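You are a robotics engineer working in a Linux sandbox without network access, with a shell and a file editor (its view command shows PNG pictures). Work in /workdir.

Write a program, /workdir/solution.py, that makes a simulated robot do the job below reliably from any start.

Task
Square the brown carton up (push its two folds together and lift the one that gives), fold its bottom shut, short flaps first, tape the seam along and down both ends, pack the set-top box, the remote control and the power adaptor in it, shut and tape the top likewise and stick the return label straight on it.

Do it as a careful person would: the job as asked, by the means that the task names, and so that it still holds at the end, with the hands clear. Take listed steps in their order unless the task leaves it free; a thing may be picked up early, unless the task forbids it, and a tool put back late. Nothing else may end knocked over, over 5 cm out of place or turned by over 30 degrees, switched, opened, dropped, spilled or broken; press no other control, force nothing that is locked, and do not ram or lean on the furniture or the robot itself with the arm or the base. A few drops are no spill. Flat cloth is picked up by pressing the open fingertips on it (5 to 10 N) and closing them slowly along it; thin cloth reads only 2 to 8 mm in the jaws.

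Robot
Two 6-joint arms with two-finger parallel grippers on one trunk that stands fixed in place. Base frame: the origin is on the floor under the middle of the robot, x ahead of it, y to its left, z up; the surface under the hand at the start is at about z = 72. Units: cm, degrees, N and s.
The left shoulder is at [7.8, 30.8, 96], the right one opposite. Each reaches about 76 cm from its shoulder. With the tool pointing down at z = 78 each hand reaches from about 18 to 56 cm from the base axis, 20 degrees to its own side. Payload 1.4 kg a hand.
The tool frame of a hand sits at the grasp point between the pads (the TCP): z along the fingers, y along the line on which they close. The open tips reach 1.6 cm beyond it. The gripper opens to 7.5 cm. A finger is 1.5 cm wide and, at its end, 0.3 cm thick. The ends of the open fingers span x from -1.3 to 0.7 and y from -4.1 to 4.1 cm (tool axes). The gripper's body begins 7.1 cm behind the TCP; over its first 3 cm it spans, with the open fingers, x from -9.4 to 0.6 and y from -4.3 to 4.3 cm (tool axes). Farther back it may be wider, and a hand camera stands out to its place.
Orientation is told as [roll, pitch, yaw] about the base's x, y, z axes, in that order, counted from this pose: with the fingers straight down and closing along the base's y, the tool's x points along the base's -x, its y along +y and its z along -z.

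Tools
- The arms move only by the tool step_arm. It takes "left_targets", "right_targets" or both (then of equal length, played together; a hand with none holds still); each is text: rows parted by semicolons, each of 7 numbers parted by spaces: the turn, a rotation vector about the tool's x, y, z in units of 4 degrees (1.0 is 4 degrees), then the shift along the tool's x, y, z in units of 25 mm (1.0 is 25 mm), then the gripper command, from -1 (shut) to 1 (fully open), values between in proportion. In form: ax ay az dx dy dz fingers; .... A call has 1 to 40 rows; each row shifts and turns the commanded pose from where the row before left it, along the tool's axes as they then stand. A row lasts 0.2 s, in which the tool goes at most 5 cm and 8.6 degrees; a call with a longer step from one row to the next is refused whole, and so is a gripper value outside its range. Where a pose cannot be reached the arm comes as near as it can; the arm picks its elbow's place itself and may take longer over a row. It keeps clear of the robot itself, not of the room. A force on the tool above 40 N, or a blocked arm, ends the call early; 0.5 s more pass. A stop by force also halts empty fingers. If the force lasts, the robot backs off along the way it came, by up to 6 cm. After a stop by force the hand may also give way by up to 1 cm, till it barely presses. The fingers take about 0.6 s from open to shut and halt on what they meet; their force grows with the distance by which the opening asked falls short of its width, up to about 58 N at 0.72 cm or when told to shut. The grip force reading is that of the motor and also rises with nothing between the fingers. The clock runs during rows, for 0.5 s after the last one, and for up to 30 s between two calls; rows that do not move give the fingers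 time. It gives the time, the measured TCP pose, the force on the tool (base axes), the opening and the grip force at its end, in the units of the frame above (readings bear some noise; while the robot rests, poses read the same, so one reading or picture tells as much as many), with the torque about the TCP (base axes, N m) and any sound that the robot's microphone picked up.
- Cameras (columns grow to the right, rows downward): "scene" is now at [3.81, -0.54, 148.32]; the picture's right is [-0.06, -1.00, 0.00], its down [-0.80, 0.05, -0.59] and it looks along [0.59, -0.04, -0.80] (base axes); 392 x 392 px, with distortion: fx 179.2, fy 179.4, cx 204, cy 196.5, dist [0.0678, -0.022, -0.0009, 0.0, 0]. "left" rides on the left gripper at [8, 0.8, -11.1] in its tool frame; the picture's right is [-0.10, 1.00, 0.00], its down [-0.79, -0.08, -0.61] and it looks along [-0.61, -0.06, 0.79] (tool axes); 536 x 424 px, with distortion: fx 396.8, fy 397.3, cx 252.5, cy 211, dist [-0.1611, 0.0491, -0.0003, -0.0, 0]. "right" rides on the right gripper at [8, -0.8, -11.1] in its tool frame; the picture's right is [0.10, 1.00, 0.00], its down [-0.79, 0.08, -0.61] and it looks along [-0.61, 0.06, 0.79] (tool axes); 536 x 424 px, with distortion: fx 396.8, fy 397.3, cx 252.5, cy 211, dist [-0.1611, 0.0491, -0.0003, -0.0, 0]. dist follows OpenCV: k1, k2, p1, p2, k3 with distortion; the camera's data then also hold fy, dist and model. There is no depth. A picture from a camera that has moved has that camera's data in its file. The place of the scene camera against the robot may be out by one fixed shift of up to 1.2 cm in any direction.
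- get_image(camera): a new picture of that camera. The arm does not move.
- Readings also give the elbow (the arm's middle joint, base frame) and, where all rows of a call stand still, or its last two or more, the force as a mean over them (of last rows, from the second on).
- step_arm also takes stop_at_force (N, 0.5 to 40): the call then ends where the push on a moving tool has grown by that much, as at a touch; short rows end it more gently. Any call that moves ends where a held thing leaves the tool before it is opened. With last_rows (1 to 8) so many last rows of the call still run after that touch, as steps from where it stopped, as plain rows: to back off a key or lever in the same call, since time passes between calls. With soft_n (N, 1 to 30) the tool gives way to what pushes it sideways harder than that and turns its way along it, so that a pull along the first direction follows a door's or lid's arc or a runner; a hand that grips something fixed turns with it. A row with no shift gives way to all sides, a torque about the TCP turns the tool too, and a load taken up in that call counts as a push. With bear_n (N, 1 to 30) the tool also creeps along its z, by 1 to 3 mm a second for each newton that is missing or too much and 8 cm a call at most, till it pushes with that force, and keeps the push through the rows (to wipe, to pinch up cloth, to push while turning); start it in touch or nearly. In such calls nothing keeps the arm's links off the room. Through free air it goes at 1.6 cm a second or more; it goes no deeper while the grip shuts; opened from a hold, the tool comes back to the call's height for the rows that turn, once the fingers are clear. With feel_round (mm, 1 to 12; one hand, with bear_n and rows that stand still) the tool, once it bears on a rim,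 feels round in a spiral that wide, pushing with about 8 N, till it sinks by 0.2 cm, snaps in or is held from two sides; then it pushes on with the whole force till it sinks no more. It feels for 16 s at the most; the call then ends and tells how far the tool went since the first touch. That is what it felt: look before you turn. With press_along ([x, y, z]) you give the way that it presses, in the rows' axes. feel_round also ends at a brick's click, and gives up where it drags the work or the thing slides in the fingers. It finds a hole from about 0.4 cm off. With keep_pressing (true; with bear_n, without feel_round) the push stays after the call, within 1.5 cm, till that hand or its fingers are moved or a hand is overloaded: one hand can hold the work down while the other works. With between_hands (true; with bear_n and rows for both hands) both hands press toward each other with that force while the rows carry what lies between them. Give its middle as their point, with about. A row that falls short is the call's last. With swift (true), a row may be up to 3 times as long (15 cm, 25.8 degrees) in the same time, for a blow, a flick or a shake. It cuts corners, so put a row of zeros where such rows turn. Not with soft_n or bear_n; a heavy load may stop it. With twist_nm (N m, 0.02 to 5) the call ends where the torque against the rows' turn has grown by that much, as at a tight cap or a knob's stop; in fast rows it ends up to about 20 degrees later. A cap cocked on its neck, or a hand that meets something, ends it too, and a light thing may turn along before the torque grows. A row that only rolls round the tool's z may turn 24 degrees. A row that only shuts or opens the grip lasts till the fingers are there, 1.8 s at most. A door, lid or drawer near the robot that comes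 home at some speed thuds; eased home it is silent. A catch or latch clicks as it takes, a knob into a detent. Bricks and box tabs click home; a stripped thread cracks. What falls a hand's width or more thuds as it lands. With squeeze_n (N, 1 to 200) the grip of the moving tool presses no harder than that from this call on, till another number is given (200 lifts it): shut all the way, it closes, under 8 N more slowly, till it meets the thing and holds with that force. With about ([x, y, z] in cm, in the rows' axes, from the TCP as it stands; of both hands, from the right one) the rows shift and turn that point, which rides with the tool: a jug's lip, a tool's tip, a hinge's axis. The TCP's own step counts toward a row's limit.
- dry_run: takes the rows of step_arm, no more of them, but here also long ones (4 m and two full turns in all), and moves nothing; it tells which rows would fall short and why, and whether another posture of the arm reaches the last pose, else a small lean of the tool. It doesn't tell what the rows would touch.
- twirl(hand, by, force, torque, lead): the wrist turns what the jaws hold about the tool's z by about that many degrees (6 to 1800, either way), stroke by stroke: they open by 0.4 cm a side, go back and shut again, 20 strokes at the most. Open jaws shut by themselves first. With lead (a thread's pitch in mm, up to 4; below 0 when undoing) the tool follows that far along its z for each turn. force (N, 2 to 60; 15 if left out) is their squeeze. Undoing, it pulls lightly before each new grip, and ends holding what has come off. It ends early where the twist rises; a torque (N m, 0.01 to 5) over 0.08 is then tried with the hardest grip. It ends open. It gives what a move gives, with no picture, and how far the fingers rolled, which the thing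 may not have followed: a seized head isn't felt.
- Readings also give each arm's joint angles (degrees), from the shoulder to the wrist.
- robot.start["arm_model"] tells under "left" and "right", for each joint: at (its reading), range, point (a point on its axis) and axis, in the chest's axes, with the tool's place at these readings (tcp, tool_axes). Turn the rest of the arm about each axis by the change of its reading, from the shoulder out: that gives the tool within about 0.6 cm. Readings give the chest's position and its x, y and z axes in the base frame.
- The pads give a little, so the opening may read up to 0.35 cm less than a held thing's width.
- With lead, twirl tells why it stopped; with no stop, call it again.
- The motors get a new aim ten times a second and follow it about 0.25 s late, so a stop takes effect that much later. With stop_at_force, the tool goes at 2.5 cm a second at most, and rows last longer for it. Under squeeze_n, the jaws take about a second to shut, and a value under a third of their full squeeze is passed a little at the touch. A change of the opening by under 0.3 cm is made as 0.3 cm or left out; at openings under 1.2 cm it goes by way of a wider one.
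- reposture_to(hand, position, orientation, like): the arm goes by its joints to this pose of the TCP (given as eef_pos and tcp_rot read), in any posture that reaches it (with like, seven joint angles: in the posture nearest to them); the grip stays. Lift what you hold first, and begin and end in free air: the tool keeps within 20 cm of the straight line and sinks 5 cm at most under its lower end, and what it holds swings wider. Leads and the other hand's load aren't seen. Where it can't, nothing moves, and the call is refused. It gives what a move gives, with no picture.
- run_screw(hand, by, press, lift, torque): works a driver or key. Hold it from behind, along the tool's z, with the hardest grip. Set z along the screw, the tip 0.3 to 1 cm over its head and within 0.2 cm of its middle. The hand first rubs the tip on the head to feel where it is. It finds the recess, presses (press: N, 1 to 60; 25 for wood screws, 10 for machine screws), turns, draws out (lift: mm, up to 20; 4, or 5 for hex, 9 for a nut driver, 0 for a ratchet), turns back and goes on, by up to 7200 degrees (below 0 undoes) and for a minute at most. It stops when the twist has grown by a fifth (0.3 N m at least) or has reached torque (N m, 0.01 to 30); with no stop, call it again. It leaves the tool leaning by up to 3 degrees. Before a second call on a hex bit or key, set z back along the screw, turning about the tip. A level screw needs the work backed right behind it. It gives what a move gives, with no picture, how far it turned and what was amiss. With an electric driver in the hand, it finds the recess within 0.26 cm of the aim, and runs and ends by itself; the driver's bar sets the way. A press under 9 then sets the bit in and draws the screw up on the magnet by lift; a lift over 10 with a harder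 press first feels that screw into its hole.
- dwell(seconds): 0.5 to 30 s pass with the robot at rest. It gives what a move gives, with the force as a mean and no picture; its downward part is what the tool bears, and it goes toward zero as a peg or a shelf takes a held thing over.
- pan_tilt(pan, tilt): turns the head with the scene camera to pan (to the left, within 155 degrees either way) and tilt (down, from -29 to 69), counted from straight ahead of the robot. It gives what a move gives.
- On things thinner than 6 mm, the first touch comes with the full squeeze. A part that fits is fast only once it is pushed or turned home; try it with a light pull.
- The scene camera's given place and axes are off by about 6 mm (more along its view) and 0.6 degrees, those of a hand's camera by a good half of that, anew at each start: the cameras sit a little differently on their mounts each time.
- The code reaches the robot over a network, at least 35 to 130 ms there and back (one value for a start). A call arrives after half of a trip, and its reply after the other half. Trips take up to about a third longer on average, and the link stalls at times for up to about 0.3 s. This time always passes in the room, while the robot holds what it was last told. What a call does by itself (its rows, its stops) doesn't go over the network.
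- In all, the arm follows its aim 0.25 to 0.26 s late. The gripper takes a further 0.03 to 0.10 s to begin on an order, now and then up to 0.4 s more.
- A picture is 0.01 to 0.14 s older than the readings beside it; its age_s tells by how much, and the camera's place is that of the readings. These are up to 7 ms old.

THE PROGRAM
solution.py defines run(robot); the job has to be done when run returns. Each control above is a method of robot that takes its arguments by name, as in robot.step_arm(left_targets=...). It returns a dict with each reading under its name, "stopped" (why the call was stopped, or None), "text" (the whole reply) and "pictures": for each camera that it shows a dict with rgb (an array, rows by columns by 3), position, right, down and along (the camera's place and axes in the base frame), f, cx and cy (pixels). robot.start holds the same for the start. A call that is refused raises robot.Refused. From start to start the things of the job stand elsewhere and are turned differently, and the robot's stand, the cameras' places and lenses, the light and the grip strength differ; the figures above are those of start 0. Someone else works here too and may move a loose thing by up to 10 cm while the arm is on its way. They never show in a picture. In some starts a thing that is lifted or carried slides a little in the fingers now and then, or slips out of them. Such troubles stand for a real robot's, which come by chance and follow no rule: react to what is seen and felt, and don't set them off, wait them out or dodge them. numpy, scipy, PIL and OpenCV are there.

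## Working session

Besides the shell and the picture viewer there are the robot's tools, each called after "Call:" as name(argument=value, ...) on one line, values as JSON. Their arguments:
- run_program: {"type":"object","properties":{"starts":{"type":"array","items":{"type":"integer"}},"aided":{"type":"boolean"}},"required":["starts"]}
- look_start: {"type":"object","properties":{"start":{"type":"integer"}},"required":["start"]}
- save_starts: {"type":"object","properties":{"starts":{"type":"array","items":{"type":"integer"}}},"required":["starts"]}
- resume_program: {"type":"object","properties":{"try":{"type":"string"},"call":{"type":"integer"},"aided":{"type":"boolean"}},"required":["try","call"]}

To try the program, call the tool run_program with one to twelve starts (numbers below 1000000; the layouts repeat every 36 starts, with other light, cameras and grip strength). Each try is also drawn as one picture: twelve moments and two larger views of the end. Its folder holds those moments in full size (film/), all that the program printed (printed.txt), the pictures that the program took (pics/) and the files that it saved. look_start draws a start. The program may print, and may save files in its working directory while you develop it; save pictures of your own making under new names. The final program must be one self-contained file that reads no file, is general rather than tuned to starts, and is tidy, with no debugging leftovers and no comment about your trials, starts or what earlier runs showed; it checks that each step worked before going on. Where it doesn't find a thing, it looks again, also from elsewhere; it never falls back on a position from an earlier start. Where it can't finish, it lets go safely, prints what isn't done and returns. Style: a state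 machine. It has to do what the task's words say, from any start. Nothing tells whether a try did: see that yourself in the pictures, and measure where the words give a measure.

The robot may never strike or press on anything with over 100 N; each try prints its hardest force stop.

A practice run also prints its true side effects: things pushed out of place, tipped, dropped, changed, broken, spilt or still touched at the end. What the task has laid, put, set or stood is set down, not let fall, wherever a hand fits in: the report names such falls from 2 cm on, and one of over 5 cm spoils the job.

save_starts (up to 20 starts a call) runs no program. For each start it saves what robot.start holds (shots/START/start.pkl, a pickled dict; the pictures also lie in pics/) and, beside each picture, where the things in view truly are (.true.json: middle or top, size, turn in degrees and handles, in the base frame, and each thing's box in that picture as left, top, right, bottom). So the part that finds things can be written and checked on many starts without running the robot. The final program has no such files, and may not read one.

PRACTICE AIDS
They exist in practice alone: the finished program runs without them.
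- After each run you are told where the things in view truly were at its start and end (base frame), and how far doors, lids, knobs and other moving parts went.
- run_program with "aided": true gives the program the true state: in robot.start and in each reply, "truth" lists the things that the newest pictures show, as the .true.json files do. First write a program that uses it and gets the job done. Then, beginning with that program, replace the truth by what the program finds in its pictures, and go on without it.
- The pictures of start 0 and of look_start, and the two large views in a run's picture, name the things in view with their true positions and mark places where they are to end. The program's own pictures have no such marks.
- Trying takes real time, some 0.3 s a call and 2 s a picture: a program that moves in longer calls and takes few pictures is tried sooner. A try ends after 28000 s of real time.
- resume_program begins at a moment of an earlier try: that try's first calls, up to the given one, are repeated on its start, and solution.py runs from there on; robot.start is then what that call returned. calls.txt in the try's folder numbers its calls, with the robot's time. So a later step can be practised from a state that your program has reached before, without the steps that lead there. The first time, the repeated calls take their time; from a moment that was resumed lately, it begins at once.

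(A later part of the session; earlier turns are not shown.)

```bash
cd /workdir && cat src/core.py src/body.py src/arms.py
```

```text
"""Erects, fills, tapes and labels a carton with two soft arms. Units: cm, degrees, N."""
import collections
import copy
import functools
import itertools
import math

import cv2
import numpy as np
from scipy.optimize import least_squares
from scipy.sparse.csgraph import dijkstra
from scipy.spatial.distance import cdist
from scipy.spatial.transform import Rotation

# ---------------------------------------------------------------- geometry

X, Y, Z = np.eye(3)
DOWN = np.diag([-1.0, 1.0, -1.0])
TABLE = 72.0


class Trouble(Exception):
    """A step did not come out as it should."""


def vec(*values):
    return np.array(values, float)


def norm(v):
    return math.sqrt(np.dot(v, v))


def unit(v):
    return np.asarray(v, float) / (norm(v) + 1e-12)


def level(v, z=0.0):
    return vec(v[0], v[1], z)


def wrap(angle, period=360.0):
    return (angle + period / 2) % period - period / 2


def heading(angle):
    return vec(math.cos(math.radians(angle)), math.sin(math.radians(angle)), 0)


def bearing(v):
    return math.degrees(math.atan2(v[1], v[0]))


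def from_rotvec(v):
    return cv2.Rodrigues(np.radians(v))[0]


def rotvec(R):
    return np.degrees(Rotation.from_matrix(R).as_rotvec())


def turn(axis, angle):
    return from_rotvec(unit(axis) * angle)


def axes(z, x):
    """Tool frame with the fingers along z and the camera's side towards x."""
    z = unit(z)
    x = unit(np.asarray(x, float) - np.dot(x, z) * z)
    return np.column_stack([x, np.cross(z, x), z])


def leaning(out, angle, side=X, side_angle=0.0):
    """The way of fingers that point down, with the wrist leant towards out and towards side."""
    return unit(-Z - math.tan(math.radians(angle)) * out - math.tan(math.radians(side_angle)) * side)


def best_of(options, scores, enough=np.inf):
    """The option whose worst score is highest, and that score; scores(option) yields them one by one."""
    best, top = None, -np.inf
    for option in options:
        worst = np.inf
        for score in scores(option):
            worst = min(worst, score)
            if worst <= top:
                break
        if worst > top:
            best, top = option, worst
            if top >= enough:
                break
    return best, top


class Block:
    """A box in the room: its middle, axes and size."""

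    CORNERS = np.array(list(itertools.product((-0.5, 0.5), repeat=3)))
    FACES = [(0, 1, 3, 2), (4, 5, 7, 6), (0, 1, 5, 4), (2, 3, 7, 6), (0, 2, 6, 4), (1, 3, 7, 5)]

    def __init__(self, centre, size, R=np.eye(3)):
        self.centre, self.size, self.R = np.asarray(centre, float), np.asarray(size, float), R
        self.planes = np.column_stack([R.T, -R.T @ self.centre])

    @classmethod
    def between(cls, low, high):
        return cls(np.add(low, high) / 2, np.subtract(high, low))

    @property
    def yaw(self):
        return bearing(self.R[:, 0])

    def placed(self, origin, R):
        return Block(origin + R @ self.centre, self.size, R @ self.R)

    def faces(self):
        return (self.centre + (self.CORNERS * self.size) @ self.R.T)[self.FACES, :]

    def balls(self, step=2.0):
        """Points on the faces, as balls of no radius."""
        grid = np.array(list(itertools.product(*[np.linspace(-0.5, 0.5, max(2, round(s / step) + 1)) for s in self.size])))
        points = self.centre + (grid[np.abs(grid).max(1) > 0.499] * self.size) @ self.R.T
        return np.c_[points, np.zeros(len(points))]


def gaps(balls, blocks):
    """How far each ball (x, y, z, radius) lies outside each block."""
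    x, y, z = (np.abs(np.array([block.planes for block in blocks]) @ np.vstack([balls[:, :3].T, np.ones(len(balls))]))
               - np.array([block.size for block in blocks])[..., None] / 2).transpose(1, 0, 2)
    inside = np.maximum(np.maximum(x, y), z)
    return np.where(inside < 0, inside, np.sqrt(np.maximum(x, 0) ** 2 + np.maximum(y, 0) ** 2 + np.maximum(z, 0) ** 2)) - balls[:, 3]


def placed(balls, origin, R):
    moved = balls.copy()
    moved[:, :3] = origin + balls[:, :3] @ R.T
    return moved


def clearance(balls, blocks):
    return float(gaps(balls, blocks).min()) if len(blocks) else 99.0


def apart(a, b):
    return float((cdist(a[:, :3], b[:, :3]) - a[:, 3:] - b[:, 3]).min())


# ---------------------------------------------------------------- the arms' build

SIDE = {"left": 1.0, "right": -1.0}
OTHER = {"left": "right", "right": "left"}
LIMITS = np.array([[-148, 173], [-88, 118], [2, 175], [-88, 88], [2, 178], [-118, 118]], float)
SHOULDER = vec(6, -30, 96)
MIRROR = np.diag([1.0, -1.0, 1.0])
TOOL_ZERO = np.array([[1.0, 0, 0], [0, 0, 1], [0, -1, 0]])
UPPER_ARM, FOREARM, WRIST = 26.4, math.hypot(6.0, 24.5), 7.4
FOREARM_BEND = math.degrees(math.atan2(6.0, 24.5))
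TIP = vec(-0.3, 0, 1.6)


def shoulder(hand):
    return SHOULDER * (1, -SIDE[hand], 1)


def solve_arm(hand, p, R):
    """The six joint angles of a pose and their least margin to a limit in degrees (below 0: out of reach)."""
    if hand == "left":
        p, R = MIRROR @ p, MIRROR @ R @ MIRROR
    w = p - 16.63 * R[:, 2] - 4.4 * R[:, 0] - SHOULDER
    swing = math.atan2(w[1], w[0])
    c, s = math.cos(swing), math.sin(swing)
    M = np.array([[c, s, 0], [-s, c, 0], [0, 0, 1]]) @ R @ TOOL_ZERO.T
    pitch = math.atan2(M[0, 1], M[2, 1])
    r, h = math.hypot(w[0], w[1]) - 2.0 - WRIST * math.sin(pitch), w[2] - WRIST * math.cos(pitch)
    d = math.hypot(r, h)
    bend = math.acos(max(-1.0, min(1.0, (d * d - UPPER_ARM ** 2 - FOREARM ** 2) / (2 * UPPER_ARM * FOREARM))))
    lift = math.degrees(math.atan2(r, h) - math.atan2(FOREARM * math.sin(bend), UPPER_ARM + FOREARM * math.cos(bend)))
    elbow = math.degrees(bend) + FOREARM_BEND
    q = vec(math.degrees(swing), lift, elbow, wrap(math.degrees(pitch) - lift - elbow),
            math.degrees(math.acos(max(-1.0, min(1.0, M[1, 1])))), math.degrees(math.atan2(M[1, 0], -M[1, 2])))
    return q, float(min((q - LIMITS[:, 0]).min(), (LIMITS[:, 1] - q).min(), 6.0 * (UPPER_ARM + FOREARM - d)))


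def arm_joints(hand, q):
    """Where the shoulder, the elbow, its outer corner and the two wrist joints lie."""
    swing, a, b, c = np.radians((q[0], q[1], q[1] + q[2], q[1] + q[2] + q[3]))
    r, h = np.cumsum([(2.0, 0.0), (UPPER_ARM * math.sin(a), UPPER_ARM * math.cos(a)), (-6 * math.cos(b), 6 * math.sin(b)),
                      (24.5 * math.sin(b), 24.5 * math.cos(b)), (WRIST * math.sin(c), WRIST * math.cos(c))], 0).T
    return shoulder(hand) + np.column_stack([r * math.cos(swing), -SIDE[hand] * r * math.sin(swing), h])


def arm_pose(hand, q):
    """Pose of the TCP at these joint angles."""
    R = turn(Z, q[0]) @ turn(Y, q[1] + q[2] + q[3]) @ turn(X, q[4]) @ turn(Y, q[5]) @ TOOL_ZERO
    if hand == "left":
        R = MIRROR @ R @ MIRROR
    return arm_joints(hand, q)[-1] + 16.63 * R[:, 2] + 4.4 * R[:, 0], R


def jacobian(hand, q):
    """Shift (cm) and turn (degrees) of the TCP for each degree of each joint."""
    p, R = arm_pose(hand, q)
    moved = [arm_pose(hand, q + 0.01 * e) for e in np.eye(6)]
    return np.array([np.r_[p2 - p, rotvec(R2 @ R.T)] for p2, R2 in moved]).T / 0.01


class Aim:
    """A pose for the TCP, the opening of the jaws, and the push to give at a point of the tool."""

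    def __init__(self, p, R, gap=None, push=(0, 0, 0), at=TIP):
        self.p, self.R, self.gap = np.asarray(p, float), R, gap
        self.push, self.at = np.asarray(push, float), np.asarray(at, float)

    @property
    def tip(self):
        return self.p + self.R @ TIP

    @property
    def point(self):
        return self.p + self.R @ self.at

    def but(self, shift=(0, 0, 0), gap=None, push=None):
        return Aim(self.p + shift, self.R, self.gap if gap is None else gap, self.push if push is None else push, self.at)

    def slack(self, shift=(0, 0, 0), gap=None):
        return self.but(shift, gap, (0, 0, 0))

    def towards(self, other, share):
        R = self.R @ from_rotvec(share * rotvec(self.R.T @ other.R))
        p = (1 - share) * (self.p + self.R @ other.at) + share * other.point - R @ other.at
        return Aim(p, R, other.gap, (1 - share) * self.push + share * other.push, other.at)


def tip_at(point, R, gap=0.0, push=(0, 0, 0)):
    return Aim(np.asarray(point, float) - R @ TIP, R, gap, push)


def margin(hand, aim):
    return solve_arm(hand, aim.p, aim.R)[1]


# ---------------------------------------------------------------- room for the arms

def finger_balls():
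    depth = np.arange(0, 7.4, 1.2)
    back, thick = np.interp(depth, (0, 5.5, 7.3), (-1.2, -4.5, -9)), np.interp(depth, (0, 2, 7), (0.3, 0.7, 3))
    return np.array([(x, y, 1.6 - d, 0) for d, b, t in zip(depth, back, thick)
                     for x in np.linspace(b, 0.7, round((0.7 - b) / 2) + 1) for y in (0, t)])


FINGER = finger_balls()
PALM = Block.between((-9.4, -5, -10), (0.6, 5, -7.1)).balls(3.0)
HAND_BODY = np.r_[PALM, Block.between((6.7, -2, -12.6), (9.5, 2, -9.8)).balls(3.0),
                  np.linspace((-4.4, 0, -13, 3.8), (-4.4, 0, -17, 3.8), 2), np.linspace((0, 0, -16, 0.5), (6, 0, -12.5, 0.5), 4)]
LINK_RADIUS = 4.2
LINK_SHARES = np.r_[np.linspace(*np.eye(5)[:2], 5)[2:], np.linspace(*np.eye(5)[2:4], 6), np.eye(5)[4:]]
LEVERS = np.radians((55, 55, 42, 24, 20, 12))
STAND = Block.between((-30, -50, 0), (16.5, 50, 85.5))
TRUNK = [Block((0, y, 96), (27, 17, 30)) for y in (-30, 30)] + [Block((0, 0, 120), (12, 14, 80))]
TABLE_TOP = Block.between((-200, -200, 0), (200, 200, TABLE))
NOTHING = np.zeros((0, 4))


@functools.lru_cache(64)
def hand_outline(gap, skip):
    finger = FINGER[FINGER[:, 2] <= 1.6 - skip] + (0, gap / 2, 0, 0)
    return np.concatenate([finger, finger * (1, -1, 1, 1), HAND_BODY])


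def hand_balls(aim, skip=0.0, held=NOTHING):
    """Outline of a hand and of what it holds, without the last centimetres of its fingers."""
    return placed(np.concatenate([hand_outline(round(aim.gap or 0.0, 1), skip), held]), aim.p, aim.R)


def link_balls(hand, q):
    return np.column_stack([LINK_SHARES @ arm_joints(hand, q), np.full(len(LINK_SHARES), LINK_RADIUS)])


def arm_balls(hand, aim, held=NOTHING):
    return np.concatenate([hand_balls(aim, held=held), link_balls(hand, solve_arm(hand, aim.p, aim.R)[0])])


def room(hand, aim, blocks, touched=(), held=NOTHING, other=None, ease=5.0):
    """What a pose has to spare: from the joints' limits (ease degrees count as a centimetre), from things,
    from the other arm and, beyond the fingertips, from what they touch."""
    q, reach = solve_arm(hand, aim.p, aim.R)
    spare = min(reach / ease - 0.4, 2.5)
    if spare < -0.4:
        return spare - 3
    own, links = hand_balls(aim, held=held), link_balls(hand, q)
    whole = np.concatenate([own, links])
    spare = min(spare, clearance(own, TRUNK), clearance(whole, [STAND, *blocks]) - 0.3)
    if spare > -1 and len(touched):
        balls = np.concatenate([hand_balls(aim, 2.0), links])
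        scale = 8 / np.minimum(np.abs((balls[:, :3] - aim.tip) @ aim.R[:, 2]) + (balls[:, 3] > 0) * 8 + 0.1, 8)
        spare = min(spare, (gaps(balls, touched) * scale).min())
    if spare > -1 and other is not None:
        spare = min(spare, apart(whole, other) - 1.5)
    return float(spare)


def postures(hand, point, tilts=range(0, 76, 8), rolls=(0, 45, -45, 90, -90)):
    """Tool frames for a hand at a point: every lean of the fingers, with a few rolls about them."""
    back = unit(level(shoulder(hand) - point))
    upright = axes(-Z, back)
    for tilt in tilts:
        for way in np.arange(0, 360, max(12, 500 / (tilt + 1))):
            leaning = turn(turn(Z, way) @ np.cross(Z, back), tilt) @ upright
            for roll in rolls:
                yield leaning @ turn(Z, roll)


def rest_aim(hand):
    """Beside the table, out of the head camera's sight."""
    return Aim(*arm_pose(hand, vec(-48, 8, 98, 72, 90, 0)))


def find_way(hand, start, goal, spare):
    """Joint angles to swing through from one aim to another; spare(aim) tells the room at a pose."""
    ends = [solve_arm(hand, aim.p, aim.R)[0] for aim in (start, goal)]
    tight = [spare(start), spare(goal)]

    def free(q):
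        aim = Aim(*arm_pose(hand, q), start.gap)
        need = min(1.8, *(s - 0.3 + 0.06 * np.abs(q - end) @ LEVERS for s, end in zip(tight, ends)))
        return spare(aim) >= need

    def passable(a, b):
        count = math.ceil(np.abs(a - b) @ LEVERS / 3.5) + 1
        return all(free(a + (b - a) * k / count) for k in sorted(range(1, count), key=lambda k: -(k & -k)))

    if passable(*ends):
        return ends[1:]
    rest = rest_aim(hand)
    seeds = ends + [solve_arm(hand, rest.p, rest.R)[0]]
    for aim, away in itertools.product((start, goal), (5, 11)):
        seeds += [solve_arm(hand, aim.p + away * way, aim.R)[0] for way in (Z, -aim.R[:, 2], unit(Z - aim.R[:, 2]))]
    for q, lift in itertools.product(ends, (5, 30)):
        seeds += [vec(q[0], lift, 85 - lift, 70, *q[4:]), vec(q[0], lift, 85 - lift, 70, 90, q[5] / 2)]
    nodes, known, rng = ends + [q for q in seeds[2:] if free(q)], {}, np.random.default_rng(0)
    for spread in (8, 14, 22, 30):
        guesses = rng.dirichlet(np.full(len(seeds), 0.15), 45) @ seeds + rng.normal(0, spread, (45, 6)) - (0, spread, 0, 0, 0, 0)
        nodes += [q for q in guesses if free(q)]
        cost = cdist(nodes * LEVERS, nodes * LEVERS) + 6
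        for (i, j), good in known.items():
            cost[i, j] = cost[j, i] = cost[i, j] * good
        for _ in range(70):
            before, path = dijkstra(cost, indices=0, return_predecessors=True)[1], [1]
            while path[0] > 0:
                path.insert(0, before[path[0]])
            if path[0] < 0:
                break
            for i, j in zip(path, path[1:]):
                if (i, j) not in known:
                    known[i, j] = passable(nodes[i], nodes[j])
                if not known[i, j]:
                    cost[i, j] = cost[j, i] = 0
                    break
            else:
                return [nodes[i] for i in path[1:]]
    raise Trouble(f"no free way for the {hand} arm")


def arm_parts(hand, aim):
    """The fingers, the palm, the rest of the hand and the links, each a group of balls with a convex outline."""
    balls, n = hand_balls(aim), len(FINGER)
    links = np.r_[[(*shoulder(hand), 5.0)], link_balls(hand, solve_arm(hand, aim.p, aim.R)[0])]
    return np.split(balls, (n, 2 * n, 2 * n + len(PALM))) + [links[k:k + 2] for k in range(len(links) - 1)]


# ---------------------------------------------------------------- moving the arms

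STIFFNESS = vec(78, 78, 78, 10, 10, 10)
FRICTION_LAG = vec(0.25, 0.7, 0.5, 0.45, 0.45, 0.4)
SAFE_LOW, SAFE_HIGH = LIMITS[:, 0] + vec(1, 1, 16, 0.7, 3, 1), LIMITS[:, 1] - vec(1, 1, 1, 0.7, 3, 1)
WIDEST = 7.5


class Load:
    """What a hand holds, in its tool frame: outline, weight and centre of mass."""

    def __init__(self, balls=NOTHING, weight=0.0, middle=TIP):
        self.balls, self.weight, self.middle = balls, weight, middle


class Arms:
    """Moves the soft arms: makes up for the joints' offsets and friction, and bends the command for a wanted push."""

    def __init__(self, robot):
        self.robot, self.reply, self.heard = robot, robot.start, ""
        self.offset = {hand: np.zeros(6) for hand in SIDE}
        self.trim = {hand: np.zeros(6) for hand in SIDE}
        self.load = {hand: Load() for hand in SIDE}
        self.gap = {hand: min(WIDEST, self.opening(hand)) for hand in SIDE}
        self.sent, self.aim, self.lead, self.last_q = {}, {}, {}, {}
        for hand in SIDE:
            self.resync(hand)

    def reading(self, hand):
        R = Rotation.from_euler("xyz", self.reply[hand + "_tcp_rot"], degrees=True).as_matrix() @ DOWN
        return vec(*self.reply[hand + "_eef_pos"]), R

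    def angles(self, hand):
        return solve_arm(hand, *self.reading(hand))[0] + self.offset[hand]

    def now(self, hand):
        return Aim(*arm_pose(hand, self.angles(hand)), self.opening(hand), at=self.aim[hand].at if hand in self.aim else TIP)

    def opening(self, hand):
        return float(self.reply[hand + "_opening"])

    def lag(self, hand):
        """How far a pushing hand has stayed short of its aim."""
        return float((self.aim[hand].point - self.now(hand).point) @ unit(self.aim[hand].push))

    def balls(self, hand):
        return arm_balls(hand, self.now(hand), self.load[hand].balls)

    def resync(self, hand):
        """Takes up the measured pose as the one to go on from."""
        self.sent[hand], self.aim[hand] = self.reading(hand), self.now(hand).but(gap=self.gap[hand])
        self.last_q[hand], self.lead[hand] = self.angles(hand), np.zeros(6)

    def command(self, hand, aim):
        q = np.clip(solve_arm(hand, aim.p, aim.R)[0], SAFE_LOW - 3, SAFE_HIGH + 3)
        self.lead[hand] = np.clip(self.lead[hand] + 2.0 * (q - self.last_q[hand]), -FRICTION_LAG, FRICTION_LAG)
        self.last_q[hand] = q
        bend, load = 0.0, self.load[hand]
        if aim.push.any() or load.weight:
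            torque = np.cross(aim.R @ aim.at, aim.push) + np.cross(aim.R @ load.middle, load.weight * Z)
            wrench = 0.01 * np.r_[np.degrees(aim.push + load.weight * Z), torque]
            bend = np.degrees(jacobian(hand, q).T @ wrench / STIFFNESS)
        return arm_pose(hand, np.clip(q - self.offset[hand] + self.lead[hand] + self.trim[hand] + bend, SAFE_LOW, SAFE_HIGH))

    def play(self, steps, slack=3.0, **options):
        """Runs equally long lists of aims; False if the robot stopped early or ended far short of them."""
        rows = {hand: [] for hand in steps}
        for aims in zip(*steps.values()):
            goal = {hand: self.command(hand, aim) for hand, aim in zip(steps, aims)}
            parts = max(math.ceil(max(norm(p - self.sent[hand][0]) / 4.8, norm(rotvec(self.sent[hand][1].T @ R)) / 8.3, 0.1))
                        for hand, (p, R) in goal.items())
            for hand, aim in zip(steps, aims):
                (p0, R0), (p, R) = self.sent[hand], goal[hand]
                if aim.gap is not None:
                    self.gap[hand] = aim.gap
                spin = rotvec(R0.T @ R) / parts
                for k in range(parts):
                    shift = (R0 @ from_rotvec(spin * k)).T @ (p - p0) / parts
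                    rows[hand].append(" ".join("%.5f" % v for v in (*spin / 4, *shift / 2.5, 2 * self.gap[hand] / WIDEST - 1)))
                self.sent[hand], self.aim[hand] = (p, R), aim.but(gap=self.gap[hand])
        for first in range(0, len(next(iter(rows.values()))), 40):
            targets = {hand + "_targets": "; ".join(r[first:first + 40]) for hand, r in rows.items()}
            self.reply = self.robot.step_arm(**targets, **options)
            self.heard += "".join(line for line in self.reply["text"].splitlines() if "heard" in line)
            if self.reply["stopped"] or "out of reach" in self.reply["text"]:
                for hand in steps:
                    self.resync(hand)
                if self.reply["stopped"] or any(norm(self.aim[hand].p - s[-1].p) > slack for hand, s in steps.items()):
                    return False
                return slack <= 1 or self.play({hand: s[-1:] for hand, s in steps.items()}, 1.0)
        return True

    def move(self, ways, speed=3.0, spin=7.0, hold=0, **options):
        """Straight moves through one or more aims for each hand; speed and spin are those of one row."""
        ways = {hand: way if isinstance(way, list) else [way] for hand, way in ways.items()}
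        steps, before = {hand: [] for hand in ways}, dict(self.aim)
        for aims in zip(*ways.values()):
            count = max(math.ceil(max(norm(aim.p - before[hand].p) / speed, norm(rotvec(before[hand].R.T @ aim.R)) / spin,
                                      norm(aim.push - before[hand].push) / 3.0, 0.1)) for hand, aim in zip(ways, aims))
            for hand, aim in zip(ways, aims):
                steps[hand] += [before[hand].towards(aim, k / count) for k in range(1, count + 1)]
                before[hand] = aim
        return self.play({hand: s + s[-1:] * hold for hand, s in steps.items()}, **options)

    def swing_steps(self, hand, way, goal, speed=4.0):
        """The aims of a move by the joints, with a short halt at each corner."""
        steps, q0 = [], self.last_q[hand]
        for q1 in way:
            poses = [arm_pose(hand, q0 + (q1 - q0) * k / 8) for k in range(9)]
            count = math.ceil(8 / speed * max(max(norm(p1 - p0), norm(rotvec(R0.T @ R1)) / 1.9, 0.01)
                                              for (p0, R0), (p1, R1) in zip(poses, poses[1:])))
            steps += [Aim(*arm_pose(hand, q0 + (q1 - q0) * min(k / count, 1))) for k in range(1, count + 2)]
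            q0 = q1
        return steps[:-1] + [goal]

    def settle(self, *hands, tolerance=0.2, tries=3):
        """Corrects what is left between the aims and the measured poses, in free air."""
        for _ in range(tries):
            off = [hand for hand in hands if norm(self.now(hand).point - self.aim[hand].point) > tolerance]
            if not off:
                return
            for hand in off:
                error = np.clip(self.last_q[hand] - self.angles(hand), -3, 3)
                wanted = np.where(np.abs(error) > 0.12, np.sign(error) * FRICTION_LAG, self.lead[hand])
                turned = np.abs(wanted - self.lead[hand]) > FRICTION_LAG
                self.trim[hand] = np.clip(self.trim[hand] + np.where(turned, 0.6, 0.9) * error, -4, 4)
                self.lead[hand] = np.where(turned, 0.6 * wanted, self.lead[hand])
            self.play({hand: [self.aim[hand]] for hand in off})

    def grip(self, hand, gap, **options):
        return self.play({hand: [self.aim[hand].but(gap=gap)] * 4}, **options)

    def dwell(self, seconds):
        self.reply = self.robot.dwell(seconds=seconds)

    def travel(self, goals, blocks):
        """Swings the hands to their aims, round the blocks and round each other."""
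        stands = {hand: self.balls(hand) for hand in SIDE}
        steps = {}
        for hand, goal in goals.items():
            held, other = self.load[hand].balls, stands[OTHER[hand]]
            start = self.aim[hand].but(gap=self.opening(hand))
            way = find_way(hand, start, goal.but(gap=start.gap), lambda aim: room(hand, aim, blocks, held=held, other=other, ease=1.5))
            steps[hand] = self.swing_steps(hand, way, goal)
            stands[hand] = arm_balls(hand, goal, held)
        longest = max(map(len, steps.values()))
        together = {hand: s + s[-1:] * (longest - len(s)) for hand, s in steps.items()}
        if len(steps) == 2 and all(apart(*(arm_balls(hand, together[hand][k], self.load[hand].balls) for hand in SIDE)) > 5
                                   for k in range(0, longest, 2)):
            arrived = self.play(together)
        else:
            arrived = all(self.play({hand: s}) for hand, s in steps.items())
        if not arrived:
            raise Trouble("an arm was stopped on its way")
```

```bash
cd /workdir && cat src/bench.py src/ways.py src/plans.py
```

```text
# ---------------------------------------------------------------- knowing where things are

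class Moved(Trouble):
    """A thing is no longer where it was when the move was planned."""


class Bench:
    """What is known of the table and the things on it, and the ways to look at them and get to them."""

    def __init__(self, robot):
        self.arms = Arms(robot)
        self.eyes = Eyes(self.arms)
        self.table, self.carton, self.gun, self.feeder = None, FlatCarton(), Gun(), Feeder()
        self.items, self.held, self.reserved = [SetTopBox(), Remote(), Adaptor()], {}, []
        self.label, self.gun_home = None, None

    def things(self):
        """The things that stand on the table."""
        held = [thing for thing, _ in self.held.values()]
        return [thing for thing in (self.carton, self.gun, self.feeder, *self.items) if thing.floor == TABLE and thing not in held]

    def others(self, *but):
        return [self.table.leaflet] + [block for thing in self.things() if thing.known and thing not in but for block in thing.blocks()]

    def obstacles(self, *but):
        if self.table is None:
            return [Block.between((0, -200, 0), (200, 200, TABLE + 10))]
        beside = Block.between((self.table.front + 5, -200, 0), (200, self.table.right - 8, TABLE + 14))
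        return [TABLE_TOP, beside, *self.others(*but)]

    def rest(self, *hands):
        self.arms.travel({hand: rest_aim(hand) for hand in hands or SIDE}, self.obstacles())

    def views(self, *hands):
        return [self.eyes.view(camera) for camera in ("scene", *hands)]

    def cleared(self, view, thing):
        """A view without the other things that could hide a thing or be taken for it."""
        known = [other for other in self.things() if other.known and other is not thing]
        if isinstance(thing, Card):
            known = [other for other in known if other is self.gun or norm(other.at - view.at) < norm(thing.at - view.at)]
        blocks = [block for other in known if other is not self.carton for block in other.blocks()] + [self.table.leaflet] * (thing.name != "carton")
        view = view.without([block.balls(50) for block in blocks], 0.2)
        if isinstance(thing, Item):
            view.open &= self.table.inside(view.spots(TABLE)) > 0.3
        if self.carton in known and isinstance(self.carton, Carton) and thing.floor == TABLE:
            look = self.carton.look(view)
            view.open &= ~(look.cover(self.carton.faces()) & (cv2.morphologyEx(look.likeness, cv2.MORPH_CLOSE, np.ones((7, 7))) > 0.3))
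        return view

    def best_fit(self, guesses, views, within):
        """Of some guesses at a thing, the one that fits the views best within some distance of its place; and how well."""
        spots, found = plan_spots(TABLE), []
        for guess in guesses:
            allowed = (self.table.inside(spots) > -1) & (np.linalg.norm(spots - level(guess.at, TABLE), axis=-1) < within)
            looks = [guess.look(view) for view in views]
            above = [look for look in looks[1:] if look.view.at[2] > guess.height + 14 and look.agreement(guess.faces())[0] > 0.3]
            starts = [guess] * guess.known + [searched(guess, look, allowed) for look in looks[:1] + above]
            for k, start in enumerate(starts):
                if all(start.way_from(before) > 2 for before in starts[:k]):
                    thing = fitted(start, looks)
                    seen, filled = np.array([look.agreement(thing.faces()) for look in looks]).T
                    found.append((sum(look.score(thing.faces()) for look in looks), seen @ filled / max(seen.sum(), 0.5), thing))
        return max(found, key=lambda entry: entry[0])[:0:-1]

    def spot(self, thing, views, guesses=None, within=14.0):
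        """Brings what is known of a thing up to date, if the views show it."""
        views = [self.cleared(view, thing) for view in views]
        found, quality = self.best_fit(guesses or [thing], views, within if thing.known else 200)
        if quality >= 0.5:
            thing.__class__, thing.__dict__ = type(found), dict(vars(found), known=True)
        return quality >= 0.5

    def locate(self, thing, views, guesses=None):
        """Finds a thing in the views, or else anywhere on the table with the arms out of the way, or else from close by."""
        if self.spot(thing, views, guesses, 200 if isinstance(thing, Item) else 14):
            return
        self.rest()
        views = self.views()
        if self.spot(thing, views, guesses, 200):
            return
        for hand in SIDE:
            if hand not in self.held:
                target = level(thing.at, TABLE) if thing.known else vec(self.table.front + 25, self.table.left - 44 + 24 * SIDE[hand], TABLE)
                for aim in self.eyes.lookouts(hand, target, self.obstacles(), 2, (30, 48), (25, 80)):
                    self.arms.travel({hand: aim}, self.obstacles())
                    if self.spot(thing, [self.eyes.view(hand)], guesses, 200):
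                        return
                self.rest(hand)
        raise Trouble(f"the {thing.name} is not to be seen")

    def look_round(self, guesses=None):
        """Finds the carton, and any other thing that is seen to have left its place."""
        views = self.views()
        self.locate(self.carton, views, guesses)
        for thing in self.things()[1:]:
            seen, filled = thing.look(self.cleared(views[0], thing)).agreement(thing.faces())
            if seen > 0.6 and filled < 0.45:
                self.spot(thing, views)
        return views[0]

    def come_to(self, thing, aims, touched=()):
        """Brings the hands to their aims near a thing and looks once more at it."""
        self.arms.travel(aims, self.obstacles(*touched))
        self.look_closely(thing, *aims)

    def check_unmoved(self, thing):
        seen = thing.but()
        if self.spot(seen, self.views()) and seen.way_from(thing) > 2:
            vars(thing).update(vars(seen))
            raise Moved(f"the {thing.name} has been moved")

    def look_closely(self, thing, *hands):
        before = thing.but()
        self.arms.settle(*hands)
        if not self.spot(thing, self.views(*hands)):
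            raise Trouble(f"the {thing.name} is not to be seen")
        if thing.way_from(before) > 3:
            raise Moved(f"the {thing.name} has been moved")


# ---------------------------------------------------------------- the ways of the hands round the carton

class Grasp:
    """A hand's hold on a thing: the TCP's place and the tool's frame, both in the thing's own frame."""

    def __init__(self, hand, point, R):
        self.hand, self.point, self.R = hand, point, R

    def aim(self, thing, gap):
        return Aim(level(thing.at, thing.floor) + thing.R @ self.point, thing.R @ self.R, gap)

    def hover(self, thing, gap):
        return self.aim(thing, gap).but(7 * Z)

    def load(self, thing):
        aim = self.aim(thing, 0)
        return Load(placed(thing.balls(), -aim.R.T @ aim.p, aim.R.T), thing.weight, self.R.T @ (thing.middle - self.point))


def dragging_aim(thing, point, R, up=0.0, push=0.0):
    """A fingertip on the top of a thing, at a point of the thing's own frame."""
    return tip_at(level(thing.at, thing.height + 0.7 * abs(R[2, 0]) + up) + thing.R @ point, R, push=-push * Z)


def squaring_aim(hand, flat, pitch, slide, angle, push=0.0, raised=0.0):
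    """A fingertip at one fold of the flat carton as the other fold rises by an angle and the whole slides along."""
    along = heading(flat.yaw)
    rise = 15 * heading(angle)
    chord = unit(vec(22, 0, 0) + rise)
    start = flat.at + TABLE * Z + (slide * np.interp(angle, (35, 50, 70, 90, 100), (0, 0.25, 0.58, 0.92, 1)) - 18.5) * along
    lift = np.interp(angle, (8, 35, 90, 112), (0, 1.0, 0.8, 0.3))
    if hand == "left":
        lean, tip = np.interp(angle, (50, 70, 90, 112), (30, 35, 45, 52)), start - 0.3 * along + (0.3 + lift) * Z
        force = push * (chord[0] * along + chord[1] * (lift > 0) * Z)
    else:
        lean, tip = np.interp(angle, (114, 137), (20, 8)), start + (22.5 + rise[0]) * along + max(rise[1] + lift - 0.4, 0.1) * Z
        force = -push * (chord[0] * along + chord[1] * Z)
    R = turn(Z, flat.yaw + 90) @ turn(X, -lean) @ turn(Y, -pitch) @ DOWN
    return tip_at(tip + raised * Z, R, push=force)


class Stage:
    """The carton on its way to a goal, which may lie a tumble ahead: its yaw, its bulk and where it is held.

    For a tumble it is held by its centre of mass, where it follows the turn of the hands. It comes down on an
    edge while moving forward, so that the table tips it the rest of the way."""

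    TIPPING, SLIDING = ((0, 0.5, 0), (0, 1.0, -1.2), (0, 1.5, -0.6)), (-1.5, 1.0, -1.5, 0.8)
    TURNS, RUN_UPS = (75, 66, 66), (8, 5, 4)
    TUMBLE = ((0, 0, 0), (0.2, 0.6, 0.25), (0.45, 0.9, 0.5), (0.75, 0.9, 0.75), (1, 0.7, 1), (1, 0, 0.5), (1, -0.3, 0))

    def __init__(self, carton, goal, k):
        bulk, point = carton.bulk()[0], self.SLIDING[carton.tumbles] * Z
        step, self.turn, tilt, lift, back = carton.towards(goal, k / 6), 0.0, 0.0, 0.0, 0.0
        if goal.tumbles > carton.tumbles:
            share, lift, back = self.TUMBLE[k] * vec(1, 1, self.RUN_UPS[carton.tumbles])
            step, self.turn, point = carton.towards(goal, share), share * self.TURNS[carton.tumbles], self.TIPPING[carton.tumbles]
            tilt = np.interp(k, (4, 5, 6), (self.turn, 0.65 * self.turn + 31.5, 90))
        R, middle = step.R @ turn(X, tilt), bulk.centre - carton.height * Z
        centre = level(step.at - back * step.away, TABLE + np.abs(R[2]) @ bulk.size / 2 - R[2] @ middle + lift)
        self.yaw, self.bulk, self.point = step.yaw, Block(middle, bulk.size).placed(centre, R), centre + R @ point


def stages(carton, goal):
    return [Stage(carton, goal, k) for k in range(len(Stage.TUMBLE))]


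def clamp_aim(hand, R, stage, off=0.0, push=0.0):
    """The end of a finger's back on an end wall. R is told in the carton's frame."""
    out = SIDE[hand] * heading(stage.yaw)
    R = turn(Z, stage.yaw) @ turn(X, stage.turn) @ R
    return tip_at(stage.point + (Carton.LENGTH / 2 + 0.15 + off) * out, R, push=-push * out)


def flap_aim(carton, k, R, angle, off=0.0, push=0.0):
    """A fingertip on the outer face of a flap, near its free edge."""
    hinge, out, length = carton.hinge(k)
    cos, sin, _ = heading(angle)
    normal = cos * out + sin * Z
    thickness = 0.25 + 0.8 * abs(R[:, 0] @ normal) + 0.3 * abs(R[:, 1] @ normal)
    reach = length - np.interp(angle, (15, 40, 90, 120), (1.7, 1.2, 1.7, 1.4))
    point = hinge + reach * (cos * Z - sin * out) + (off + thickness) * normal
    return tip_at(point - 1.3 * (k < 2) * carton.away, R, push=-push * normal)


SHORT_FLAPS, LONG_FLAPS = {"left": 1, "right": 0}, {"left": 3, "right": 2}
SHORT_FOLD = ((6, 3), (14, 5), (24, 6), (36, 6), (50, 6), (70, 6), (90, 6), (110, 6), (128, 6), (140, 6), (148, 6))
LONG_FOLD = ((6, 4), (14, 7), (24, 8), (36, 8), (50, 8), (65, 8), (80, 8), (90, 9))


def flap_block(carton, k, angle, inward):
    """A flap, made thicker on its inner or its outer side."""
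    hinge, out, length = carton.hinge(k)
    cos, sin, _ = heading(angle)
    R = np.column_stack([cos * out + sin * Z, np.cross(Z, out), cos * Z - sin * out])
    return Block(hinge + R @ (-1 if inward else 0.7, 0, length / 2), (2, carton.WIDTH if k < 2 else carton.LENGTH, length), R)


TAIL = 0.3
TAPE_UP = ((-15, TAIL, -10, 0, 0), (-12.6, TAIL, -10, 1, 0), (-12.4, TAIL, -10, 4.5, 0), (-12.4, 4.8, -10, 4, 0), (-12, 6.4, -10, 1, 0))
TAPE_ON = ((-11, 6.7, -8, 0, 0), (-10.3, 6.3, -8, 0, 2), (-10, 6.3, -8, 0, 5), (1, 6.3, 0, 0, 6))
TAPE_DOWN = ((7, 6.3, 10, 0, 6), (10.8, 6.3, 22, 0, 5), (11.4, 6.4, 28, 0, 0), (13.2, 6, 38, 0, 0), (13.4, 3.3, 46, 0, 0),
             (12.4, 3.3, 47, -3, 0), (12.4, 3, 47, -4.5, 1))
TAPE_OFF = ((13.5, 0.5, 32, 0, 0), (15.5, 1, 34, 0, 0), (15.5, 9, 30, 0, 0))


def roller_aim(carton, along, up, lean, forward=0.0, down=0.0):
    """The hand that has the gun's roller at a point from the carton's middle, the handle leant along the seam."""
    cos, sin, _ = heading(lean)
    gun = np.column_stack([-cos * Z - sin * carton.along, sin * Z - cos * carton.along, -carton.away])
    grip, R = gun @ (Gun.HANDLE - Gun.ROLLER), gun @ Gun.TAPING
    return Aim(carton.centre + along * carton.along + up * Z + grip, R, 0.0, forward * carton.along - down * Z, -R.T @ grip)


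def straddle_aim(carton, R, up, push=0.0):
    """Open fingers on both long flaps, by the end of the seam."""
    return tip_at(carton.rim + 8.5 * carton.along + up * Z, R, np.interp(up, (0.7, 3.7), (4.5, 5.5)), -push * Z)


def steady_aim(carton, R, up, push=0.0):
    """A fingertip on the far flap, out of the gun's way."""
    return tip_at(carton.rim + 6 * carton.along + 5.8 * carton.away + (0.4 + up) * Z, R, push=-push * Z)


def pinch_frame(side, slant, pitch):
    """One finger above a label and one below, in the label's frame."""
    return turn(Y, pitch) @ turn(Z, slant) @ axes(X, side * Y)


def peeling_aim(feeder, R, back, gap=0.0):
    way = unit(R[:, 2] * (1, 0, 1))
    return tip_at(feeder.point(Label.PINCH - 0.6 * abs(R[0, 0]) * X - back * way), feeder.R @ R, gap)


def label_place(carton, across):
    """Where the label goes: lengthwise on the middle of a long flap."""
    return Label(carton.at + across * carton.away, carton.yaw + 180).but(floor=carton.rim[2], height=carton.rim[2], known=True)


def laying_aim(label, R, up, gap=0.0, back=0.0):
    """The fingers that hold the label's one end so high over its place, while its other end stays put."""
    free = 5 - Label.PINCH[0]
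    return tip_at(label.point((5 - math.sqrt(free ** 2 - min(up, 4.2) ** 2) - back) * X + up * Z), label.R @ R, gap)


def dab_aim(label, R, along, across=0.0, up=0.0, push=0.0):
    return tip_at(label.point(vec(along, across, up + 0.7 * abs(R[2, 0]))), R, push=-push * Z)


def dabs(label, R, rows, columns):
    """The aims of a fingertip that presses on each spot of a grid in turn."""
    return [dab_aim(label, R, along, across, up, push) for along in rows for across in columns
            for up, push in ((1.2, 0), (0, 0), (0, 6), (0, 6), (0, 0), (1.2, 0))]


def packed(item, carton, along, across, floor, flip):
    return item.but(at=carton.at + along * carton.along + across * carton.away, yaw=carton.yaw + flip, floor=floor)


def packing_way(grasp, place, carton, lean, gap=0.0):
    """The hand's way down the middle of the open carton and then aside to an item's place, leant off the far flap."""
    last = grasp.aim(place, gap)
    last = tip_at(last.tip + math.sin(math.radians(lean)) * place.width / 2 * Z, turn(carton.along, -lean) @ last.R, gap)
    across = (place.at - carton.at) @ carton.away
    top = carton.rim[2] + carton.LONG_FLAP + 1.5 - place.floor
    middle = -(across - 0.2 * lean) * carton.away
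    return [last.but(middle + top * Z), last.but(middle + 6 * Z), last.but(4 * Z), last]


def carton_walls(carton):
    """The four walls of the upright carton, each with its open flap."""
    blocks = []
    for k in range(4):
        hinge, out, length = carton.hinge(k)
        size = (0.3, carton.WIDTH if k < 2 else carton.LENGTH, length + carton.DEPTH)
        blocks.append(Block(hinge + (length - carton.DEPTH) / 2 * Z + 0.9 * (k > 1) * out, size, turn(Z, bearing(out))))
    return blocks


# ---------------------------------------------------------------- choosing places and postures

class Planner(Bench):
    """Chooses places for the things and postures for the hands; each plan ends with the room that it leaves."""

    def frames(self, options, trials, blocks, enough=1.2):
        """For each hand the first tool frame with enough room, else the best.

        trials(hand, R) lists the aims of a move, each with the blocks that the fingertips touch then."""
        chosen, stands, least = {}, itertools.repeat(None), np.inf
        for hand, frames in options.items():
            chosen[hand], spare = best_of(frames, lambda R: (room(hand, aim, blocks, touched, other=other)
                                                             for (aim, touched), other in zip(trials(hand, R), stands)), enough)
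            stands, least = [arm_balls(hand, aim) for aim, _ in trials(hand, chosen[hand])], min(least, spare)
        return chosen, least

    def space(self, thing, place):
        """How far a thing would stay from the others at a place."""
        return clearance(place.balls(), [STAND, *self.reserved, *self.others(thing)])

    def places(self, thing, xs, ys, yaws, cost, gap, real=None):
        """The free ones of some places for a thing, the cheapest first."""
        places = sorted((thing.but(at=vec(x, y, 0), yaw=yaw) for x in xs for y in ys for yaw in yaws), key=cost)
        return (place for place in places if self.table.inside(place.at) > place.footing and self.space(real or thing, place) >= gap)

    def plan_squaring(self, flat):
        """The hands' pitches and how far the carton is to slide."""
        blocks, plans = self.obstacles(self.carton)[1:], []

        def spares(hand, pitch, slide):
            away = 1.5 * SIDE[hand] * heading(flat.yaw)
            aims = [squaring_aim(hand, flat, pitch, slide, angle) for angle in (0, 112, 70, 137)[:3 if hand == "left" else 4]]
            for aim in aims + [aims[0].but(-away), aims[1].but(Z - 2 * away * (hand == "left"))]:
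                yield min(room(hand, aim, blocks), hand_balls(aim, 3)[:, 2].min() - TABLE + 0.5)

        for slide in (10, 7, 12):
            found = {hand: best_of((0, 10, 20, 30), lambda pitch: spares(hand, pitch, slide), 1.2) for hand in SIDE}
            plans.append(({hand: pitch for hand, (pitch, _) in found.items()}, slide, min(1.2, *(s for _, s in found.values()))))
        return max(plans, key=lambda plan: plan[2])

    def plan_drag(self, thing, goal, points):
        """points tells where each hand presses on the thing."""
        def trials(hand, R):
            for share, up in ((0, 0), (1, 0), (0.5, 0), (0, 5), (1, 5)):
                yield dragging_aim(thing.towards(goal, share), points[hand], R, up), [Block.between((0, -200, 0), (200, 200, thing.height))]

        options = {hand: postures(hand, thing.at, range(8, 76, 8), (0, 45, -45)) for hand in points}
        return self.frames(options, trials, self.obstacles(thing)[1:])

    def plan_clamp(self, carton, goal):
        """The frames of the hands that lead the carton to a goal."""
        way = stages(carton, goal)

        def trials(hand, R):
            for k, off, up in [(k, 0.3, 0) for k in (-1, 0, 2, 4)] + [(k, 3, up) for k in (0, -1) for up in (0, 2)]:
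                slab = Block(level(way[k].point, TABLE + 12.5), (Carton.LENGTH, 40, 25), turn(Z, way[k].yaw))
                yield clamp_aim(hand, R, way[k], off).but(up * Z), [slab]

        def options(hand):
            pitches = (60, 55, 65, 50, 70, 45) if goal.tumbles > carton.tumbles else (10, 0, 20, 30, 40, -10, -20, 50, 60, 70)
            for pitch, lean in itertools.product(pitches, (40, 46, 35, 31)):
                yield turn(X, -pitch) @ axes(leaning(SIDE[hand] * X, lean), Y)

        frames, spare = self.frames({hand: options(hand) for hand in SIDE}, trials, self.obstacles(self.carton))
        return frames, min(spare, *(clearance(stage.bulk.balls(4), [STAND, *self.others(self.carton)]) + 0.5 for stage in way[2:]))

    def plan_folding(self, carton, flaps):
        """flaps tells which hand folds which flap."""
        def trials(hand, R):
            k = flaps[hand]
            hinge, out, _ = carton.hinge(k)
            wall = Block(hinge - 6.2 * Z - out, (2, carton.WIDTH if k < 2 else carton.LENGTH, 10), turn(Z, bearing(out)))
            standing = [flap_block(carton, j, -8, False) for j in (2, 3) if k < 2]
            for angle in (140 if k < 2 else 92, 0, 45, 80):
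                yield flap_aim(carton, k, R, angle), [flap_block(carton, k, angle, True), wall, *standing]
            yield flap_aim(carton, k, R, 0, 2.5).but(3 * Z), [flap_block(carton, k, 0, True), *standing]

        def frames(hand, k):
            hinge, out, _ = carton.hinge(k)
            if k < 2:
                return [axes(leaning(out, lean, -carton.away, pitch), -carton.away) for pitch in (19, 15, 24, 29) for lean in (9, 5, 14)]
            return [R for R in postures(hand, hinge, range(20, 70, 7), (0, 30, -30, 60, -60, 90, -90)) if -0.85 < R[:, 2] @ out / -R[2, 2] < -0.3]

        return self.frames({hand: frames(hand, k) for hand, k in flaps.items()}, trials, self.obstacles(self.carton), 0.7 if flaps is SHORT_FLAPS else 1.2)

    def plan_taping(self, carton):
        """The left hand's frames while it straddles the seam and while it steadies the carton."""
        blocks, body = self.obstacles(self.carton, self.gun), [carton.body()]
        gun = Grasp("right", *next(self.gun.holds())).load(self.gun).balls
        way = [roller_aim(carton, *row) for row in TAPE_UP + TAPE_ON + TAPE_DOWN + TAPE_OFF]
        gun_room = min(min(room("right", aim, blocks, held=gun), room("right", aim, body)) for aim in way)
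        stands, half = [arm_balls("right", aim, gun) for aim in way], len(TAPE_UP + TAPE_ON) - 1
        along = carton.along
        options = [axes(leaning(along, pitch, carton.away, side), along) for side in (0, 8, -8) for pitch in (42, 50, 58)]
        straddle, first = best_of(options, lambda R: (room("left", straddle_aim(carton, R, up), blocks, body, other=stands[k])
                                                      for up, k in ((0.5, half), (7, 0), (4, half))), 1.0)
        steady, second = best_of(postures("left", carton.rim, range(36, 76, 8), (0, 30, -30, 60, -60, 90, -90)),
                                 lambda R: (room("left", steady_aim(carton, R, 0.3), blocks, body, other=stand)
                                            for stand in stands[:half - 1:-2]), 1.2)
        return straddle, steady, min(gun_room, first, second)

    def plan_labelling(self, carton):
        """The left hand's frames for peeling and for laying, the label's place across the carton, the right hand's frame."""
        blocks, body = self.obstacles(self.carton), [carton.body()]
        round_feeder = self.obstacles(self.carton, self.feeder) + body

        def left_room(option):
            slant, peeling, side, laying, across = option
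            for back, gap in ((9.5, 0), (0, 2.5), (5, 2.5)):
                yield room("left", peeling_aim(self.feeder, pinch_frame(side, slant, peeling), back, gap), round_feeder)
            for up, back in ((0.6, 0), (7, 0), (3, 5)):
                yield room("left", laying_aim(label_place(carton, across), pinch_frame(side, slant, laying), up, 0, back), blocks, body)

        options = itertools.product((0, -20, -40), (15, 22, 8, 30), (1, -1), (28, 34), (-3.7, 3.7))
        (slant, peeling, side, laying, across), first = best_of(options, left_room, 0.8)
        label, laying = label_place(carton, across), pinch_frame(side, slant, laying)
        left = arm_balls("left", laying_aim(label, laying, 1))
        pressing, second = best_of(postures("right", carton.rim, range(8, 50, 8), (0, 45, -45) if first > 0 else (0,)),
                                   lambda R: (room("right", dab_aim(label, R, along, 0, up), blocks, body, other=other)
                                              for along, up, other in ((0.5, 0, left), (-4.5, 0, None), (4.5, 0, left), (6, 6, left))), 1.0)
        return pinch_frame(side, slant, peeling), laying, across, pressing, min(first, second)

    def home_room(self, carton):
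        """The room for laying the gun back where it was, beside the carton."""
        blocks, home = self.obstacles(self.carton, self.gun)[1:] + carton.blocks(), self.gun_home
        return min(clearance(home.balls(), carton.blocks()) - 1.5,
                   max(room("right", Grasp("right", *hold).aim(home, 5), blocks) for hold in home.holds()))

    def grasp_room(self, grasp, thing, place):
        """The room for a hand that takes a thing at a place, or leaves it there."""
        blocks, gap = self.obstacles(thing)[1:], min(WIDEST, thing.width + 3)
        spare = room(grasp.hand, grasp.aim(place, gap), blocks, [TABLE_TOP] * (thing is self.gun))
        return spare if spare < 0 else min(spare, room(grasp.hand, grasp.hover(place, gap), blocks))

    def plan_relay(self, thing, wanted, ideal):
        """A grasp that reaches a thing, and a place from which one of the wanted grasps can then take it."""
        firsts = [grasp for grasp in (Grasp(hand, *hold) for hold in thing.holds() for hand in SIDE) if self.grasp_room(grasp, thing, thing) > 0.3]
        for gap, spare in ((4, 1.2), (2, 0.6), (1, 0.3)) * bool(firsts):
            for place in self.places(thing, np.arange(26, 58, 3), np.arange(-72, 12, 2), range(-180, 180, 15),
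                                     lambda place: norm((place.at - ideal) * (0.5, 1, 0)) + abs(wrap(place.yaw - thing.yaw)) / 8, gap):
                if any(self.grasp_room(grasp, thing, place) > spare for grasp in wanted):
                    for grasp in firsts:
                        if self.grasp_room(grasp, thing, place) > spare / 2:
                            return grasp, place
        return None

    def plan_packing(self, item, grasp, carton):
        """The item's place in the carton and the hand's lean there. The adaptor goes on top of the set-top box."""
        floor = TABLE + 0.7 + SetTopBox.size[2] * isinstance(item, Adaptor)
        across, lean = (3.9, 9) if isinstance(item, Remote) else (-2.6, 0)
        under = self.items[0] if isinstance(item, Adaptor) and self.items[0].floor > TABLE else None
        middle = 0 if under is None else (under.at - carton.at) @ carton.along
        shifts = (0, 1, -1) if isinstance(item, Adaptor) else (0, 1, -1, 2, -2)
        places = [packed(item, carton, middle + along, across, floor, flip) for along in shifts for flip in (0, 180)]
        blocks = self.obstacles(self.carton, item)[1:] + carton_walls(carton)
        place, spare = best_of(places, lambda place: (room(grasp.hand, aim, blocks) for aim in packing_way(grasp, place, carton, lean)[::-1]), 0.9)
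        return place, lean, spare

    def packing_grasps(self, item, carton):
        """The grasps with which an item can be lowered into the carton."""
        grasps = [Grasp(hand, point, R) for point, R in item.holds() for hand in SIDE if R[2, 2] < -0.95]
        spares = [self.plan_packing(item, grasp, carton)[2] for grasp in grasps]
        return [grasp for grasp, spare in zip(grasps, spares) if spare > min(0.3, max(spares) - 0.3)], max(spares)

    def plan_station(self, carton, yaws, spare):
        """A place near the middle of the work area where a step has room and to which the carton can be led."""
        def cost(place):
            return norm(place.at - (45, -15, 0)) + abs(place.yaw - yaws[0]) / 3

        def spares(place):
            yield spare(place)
            yield self.plan_clamp(self.carton, place)[1]

        places = itertools.islice(self.places(carton, np.arange(39, 56, 2), np.arange(-35, -6, 2), yaws, cost, 1.5, self.carton), 250)
        return best_of(places, spares, 0.7)
```

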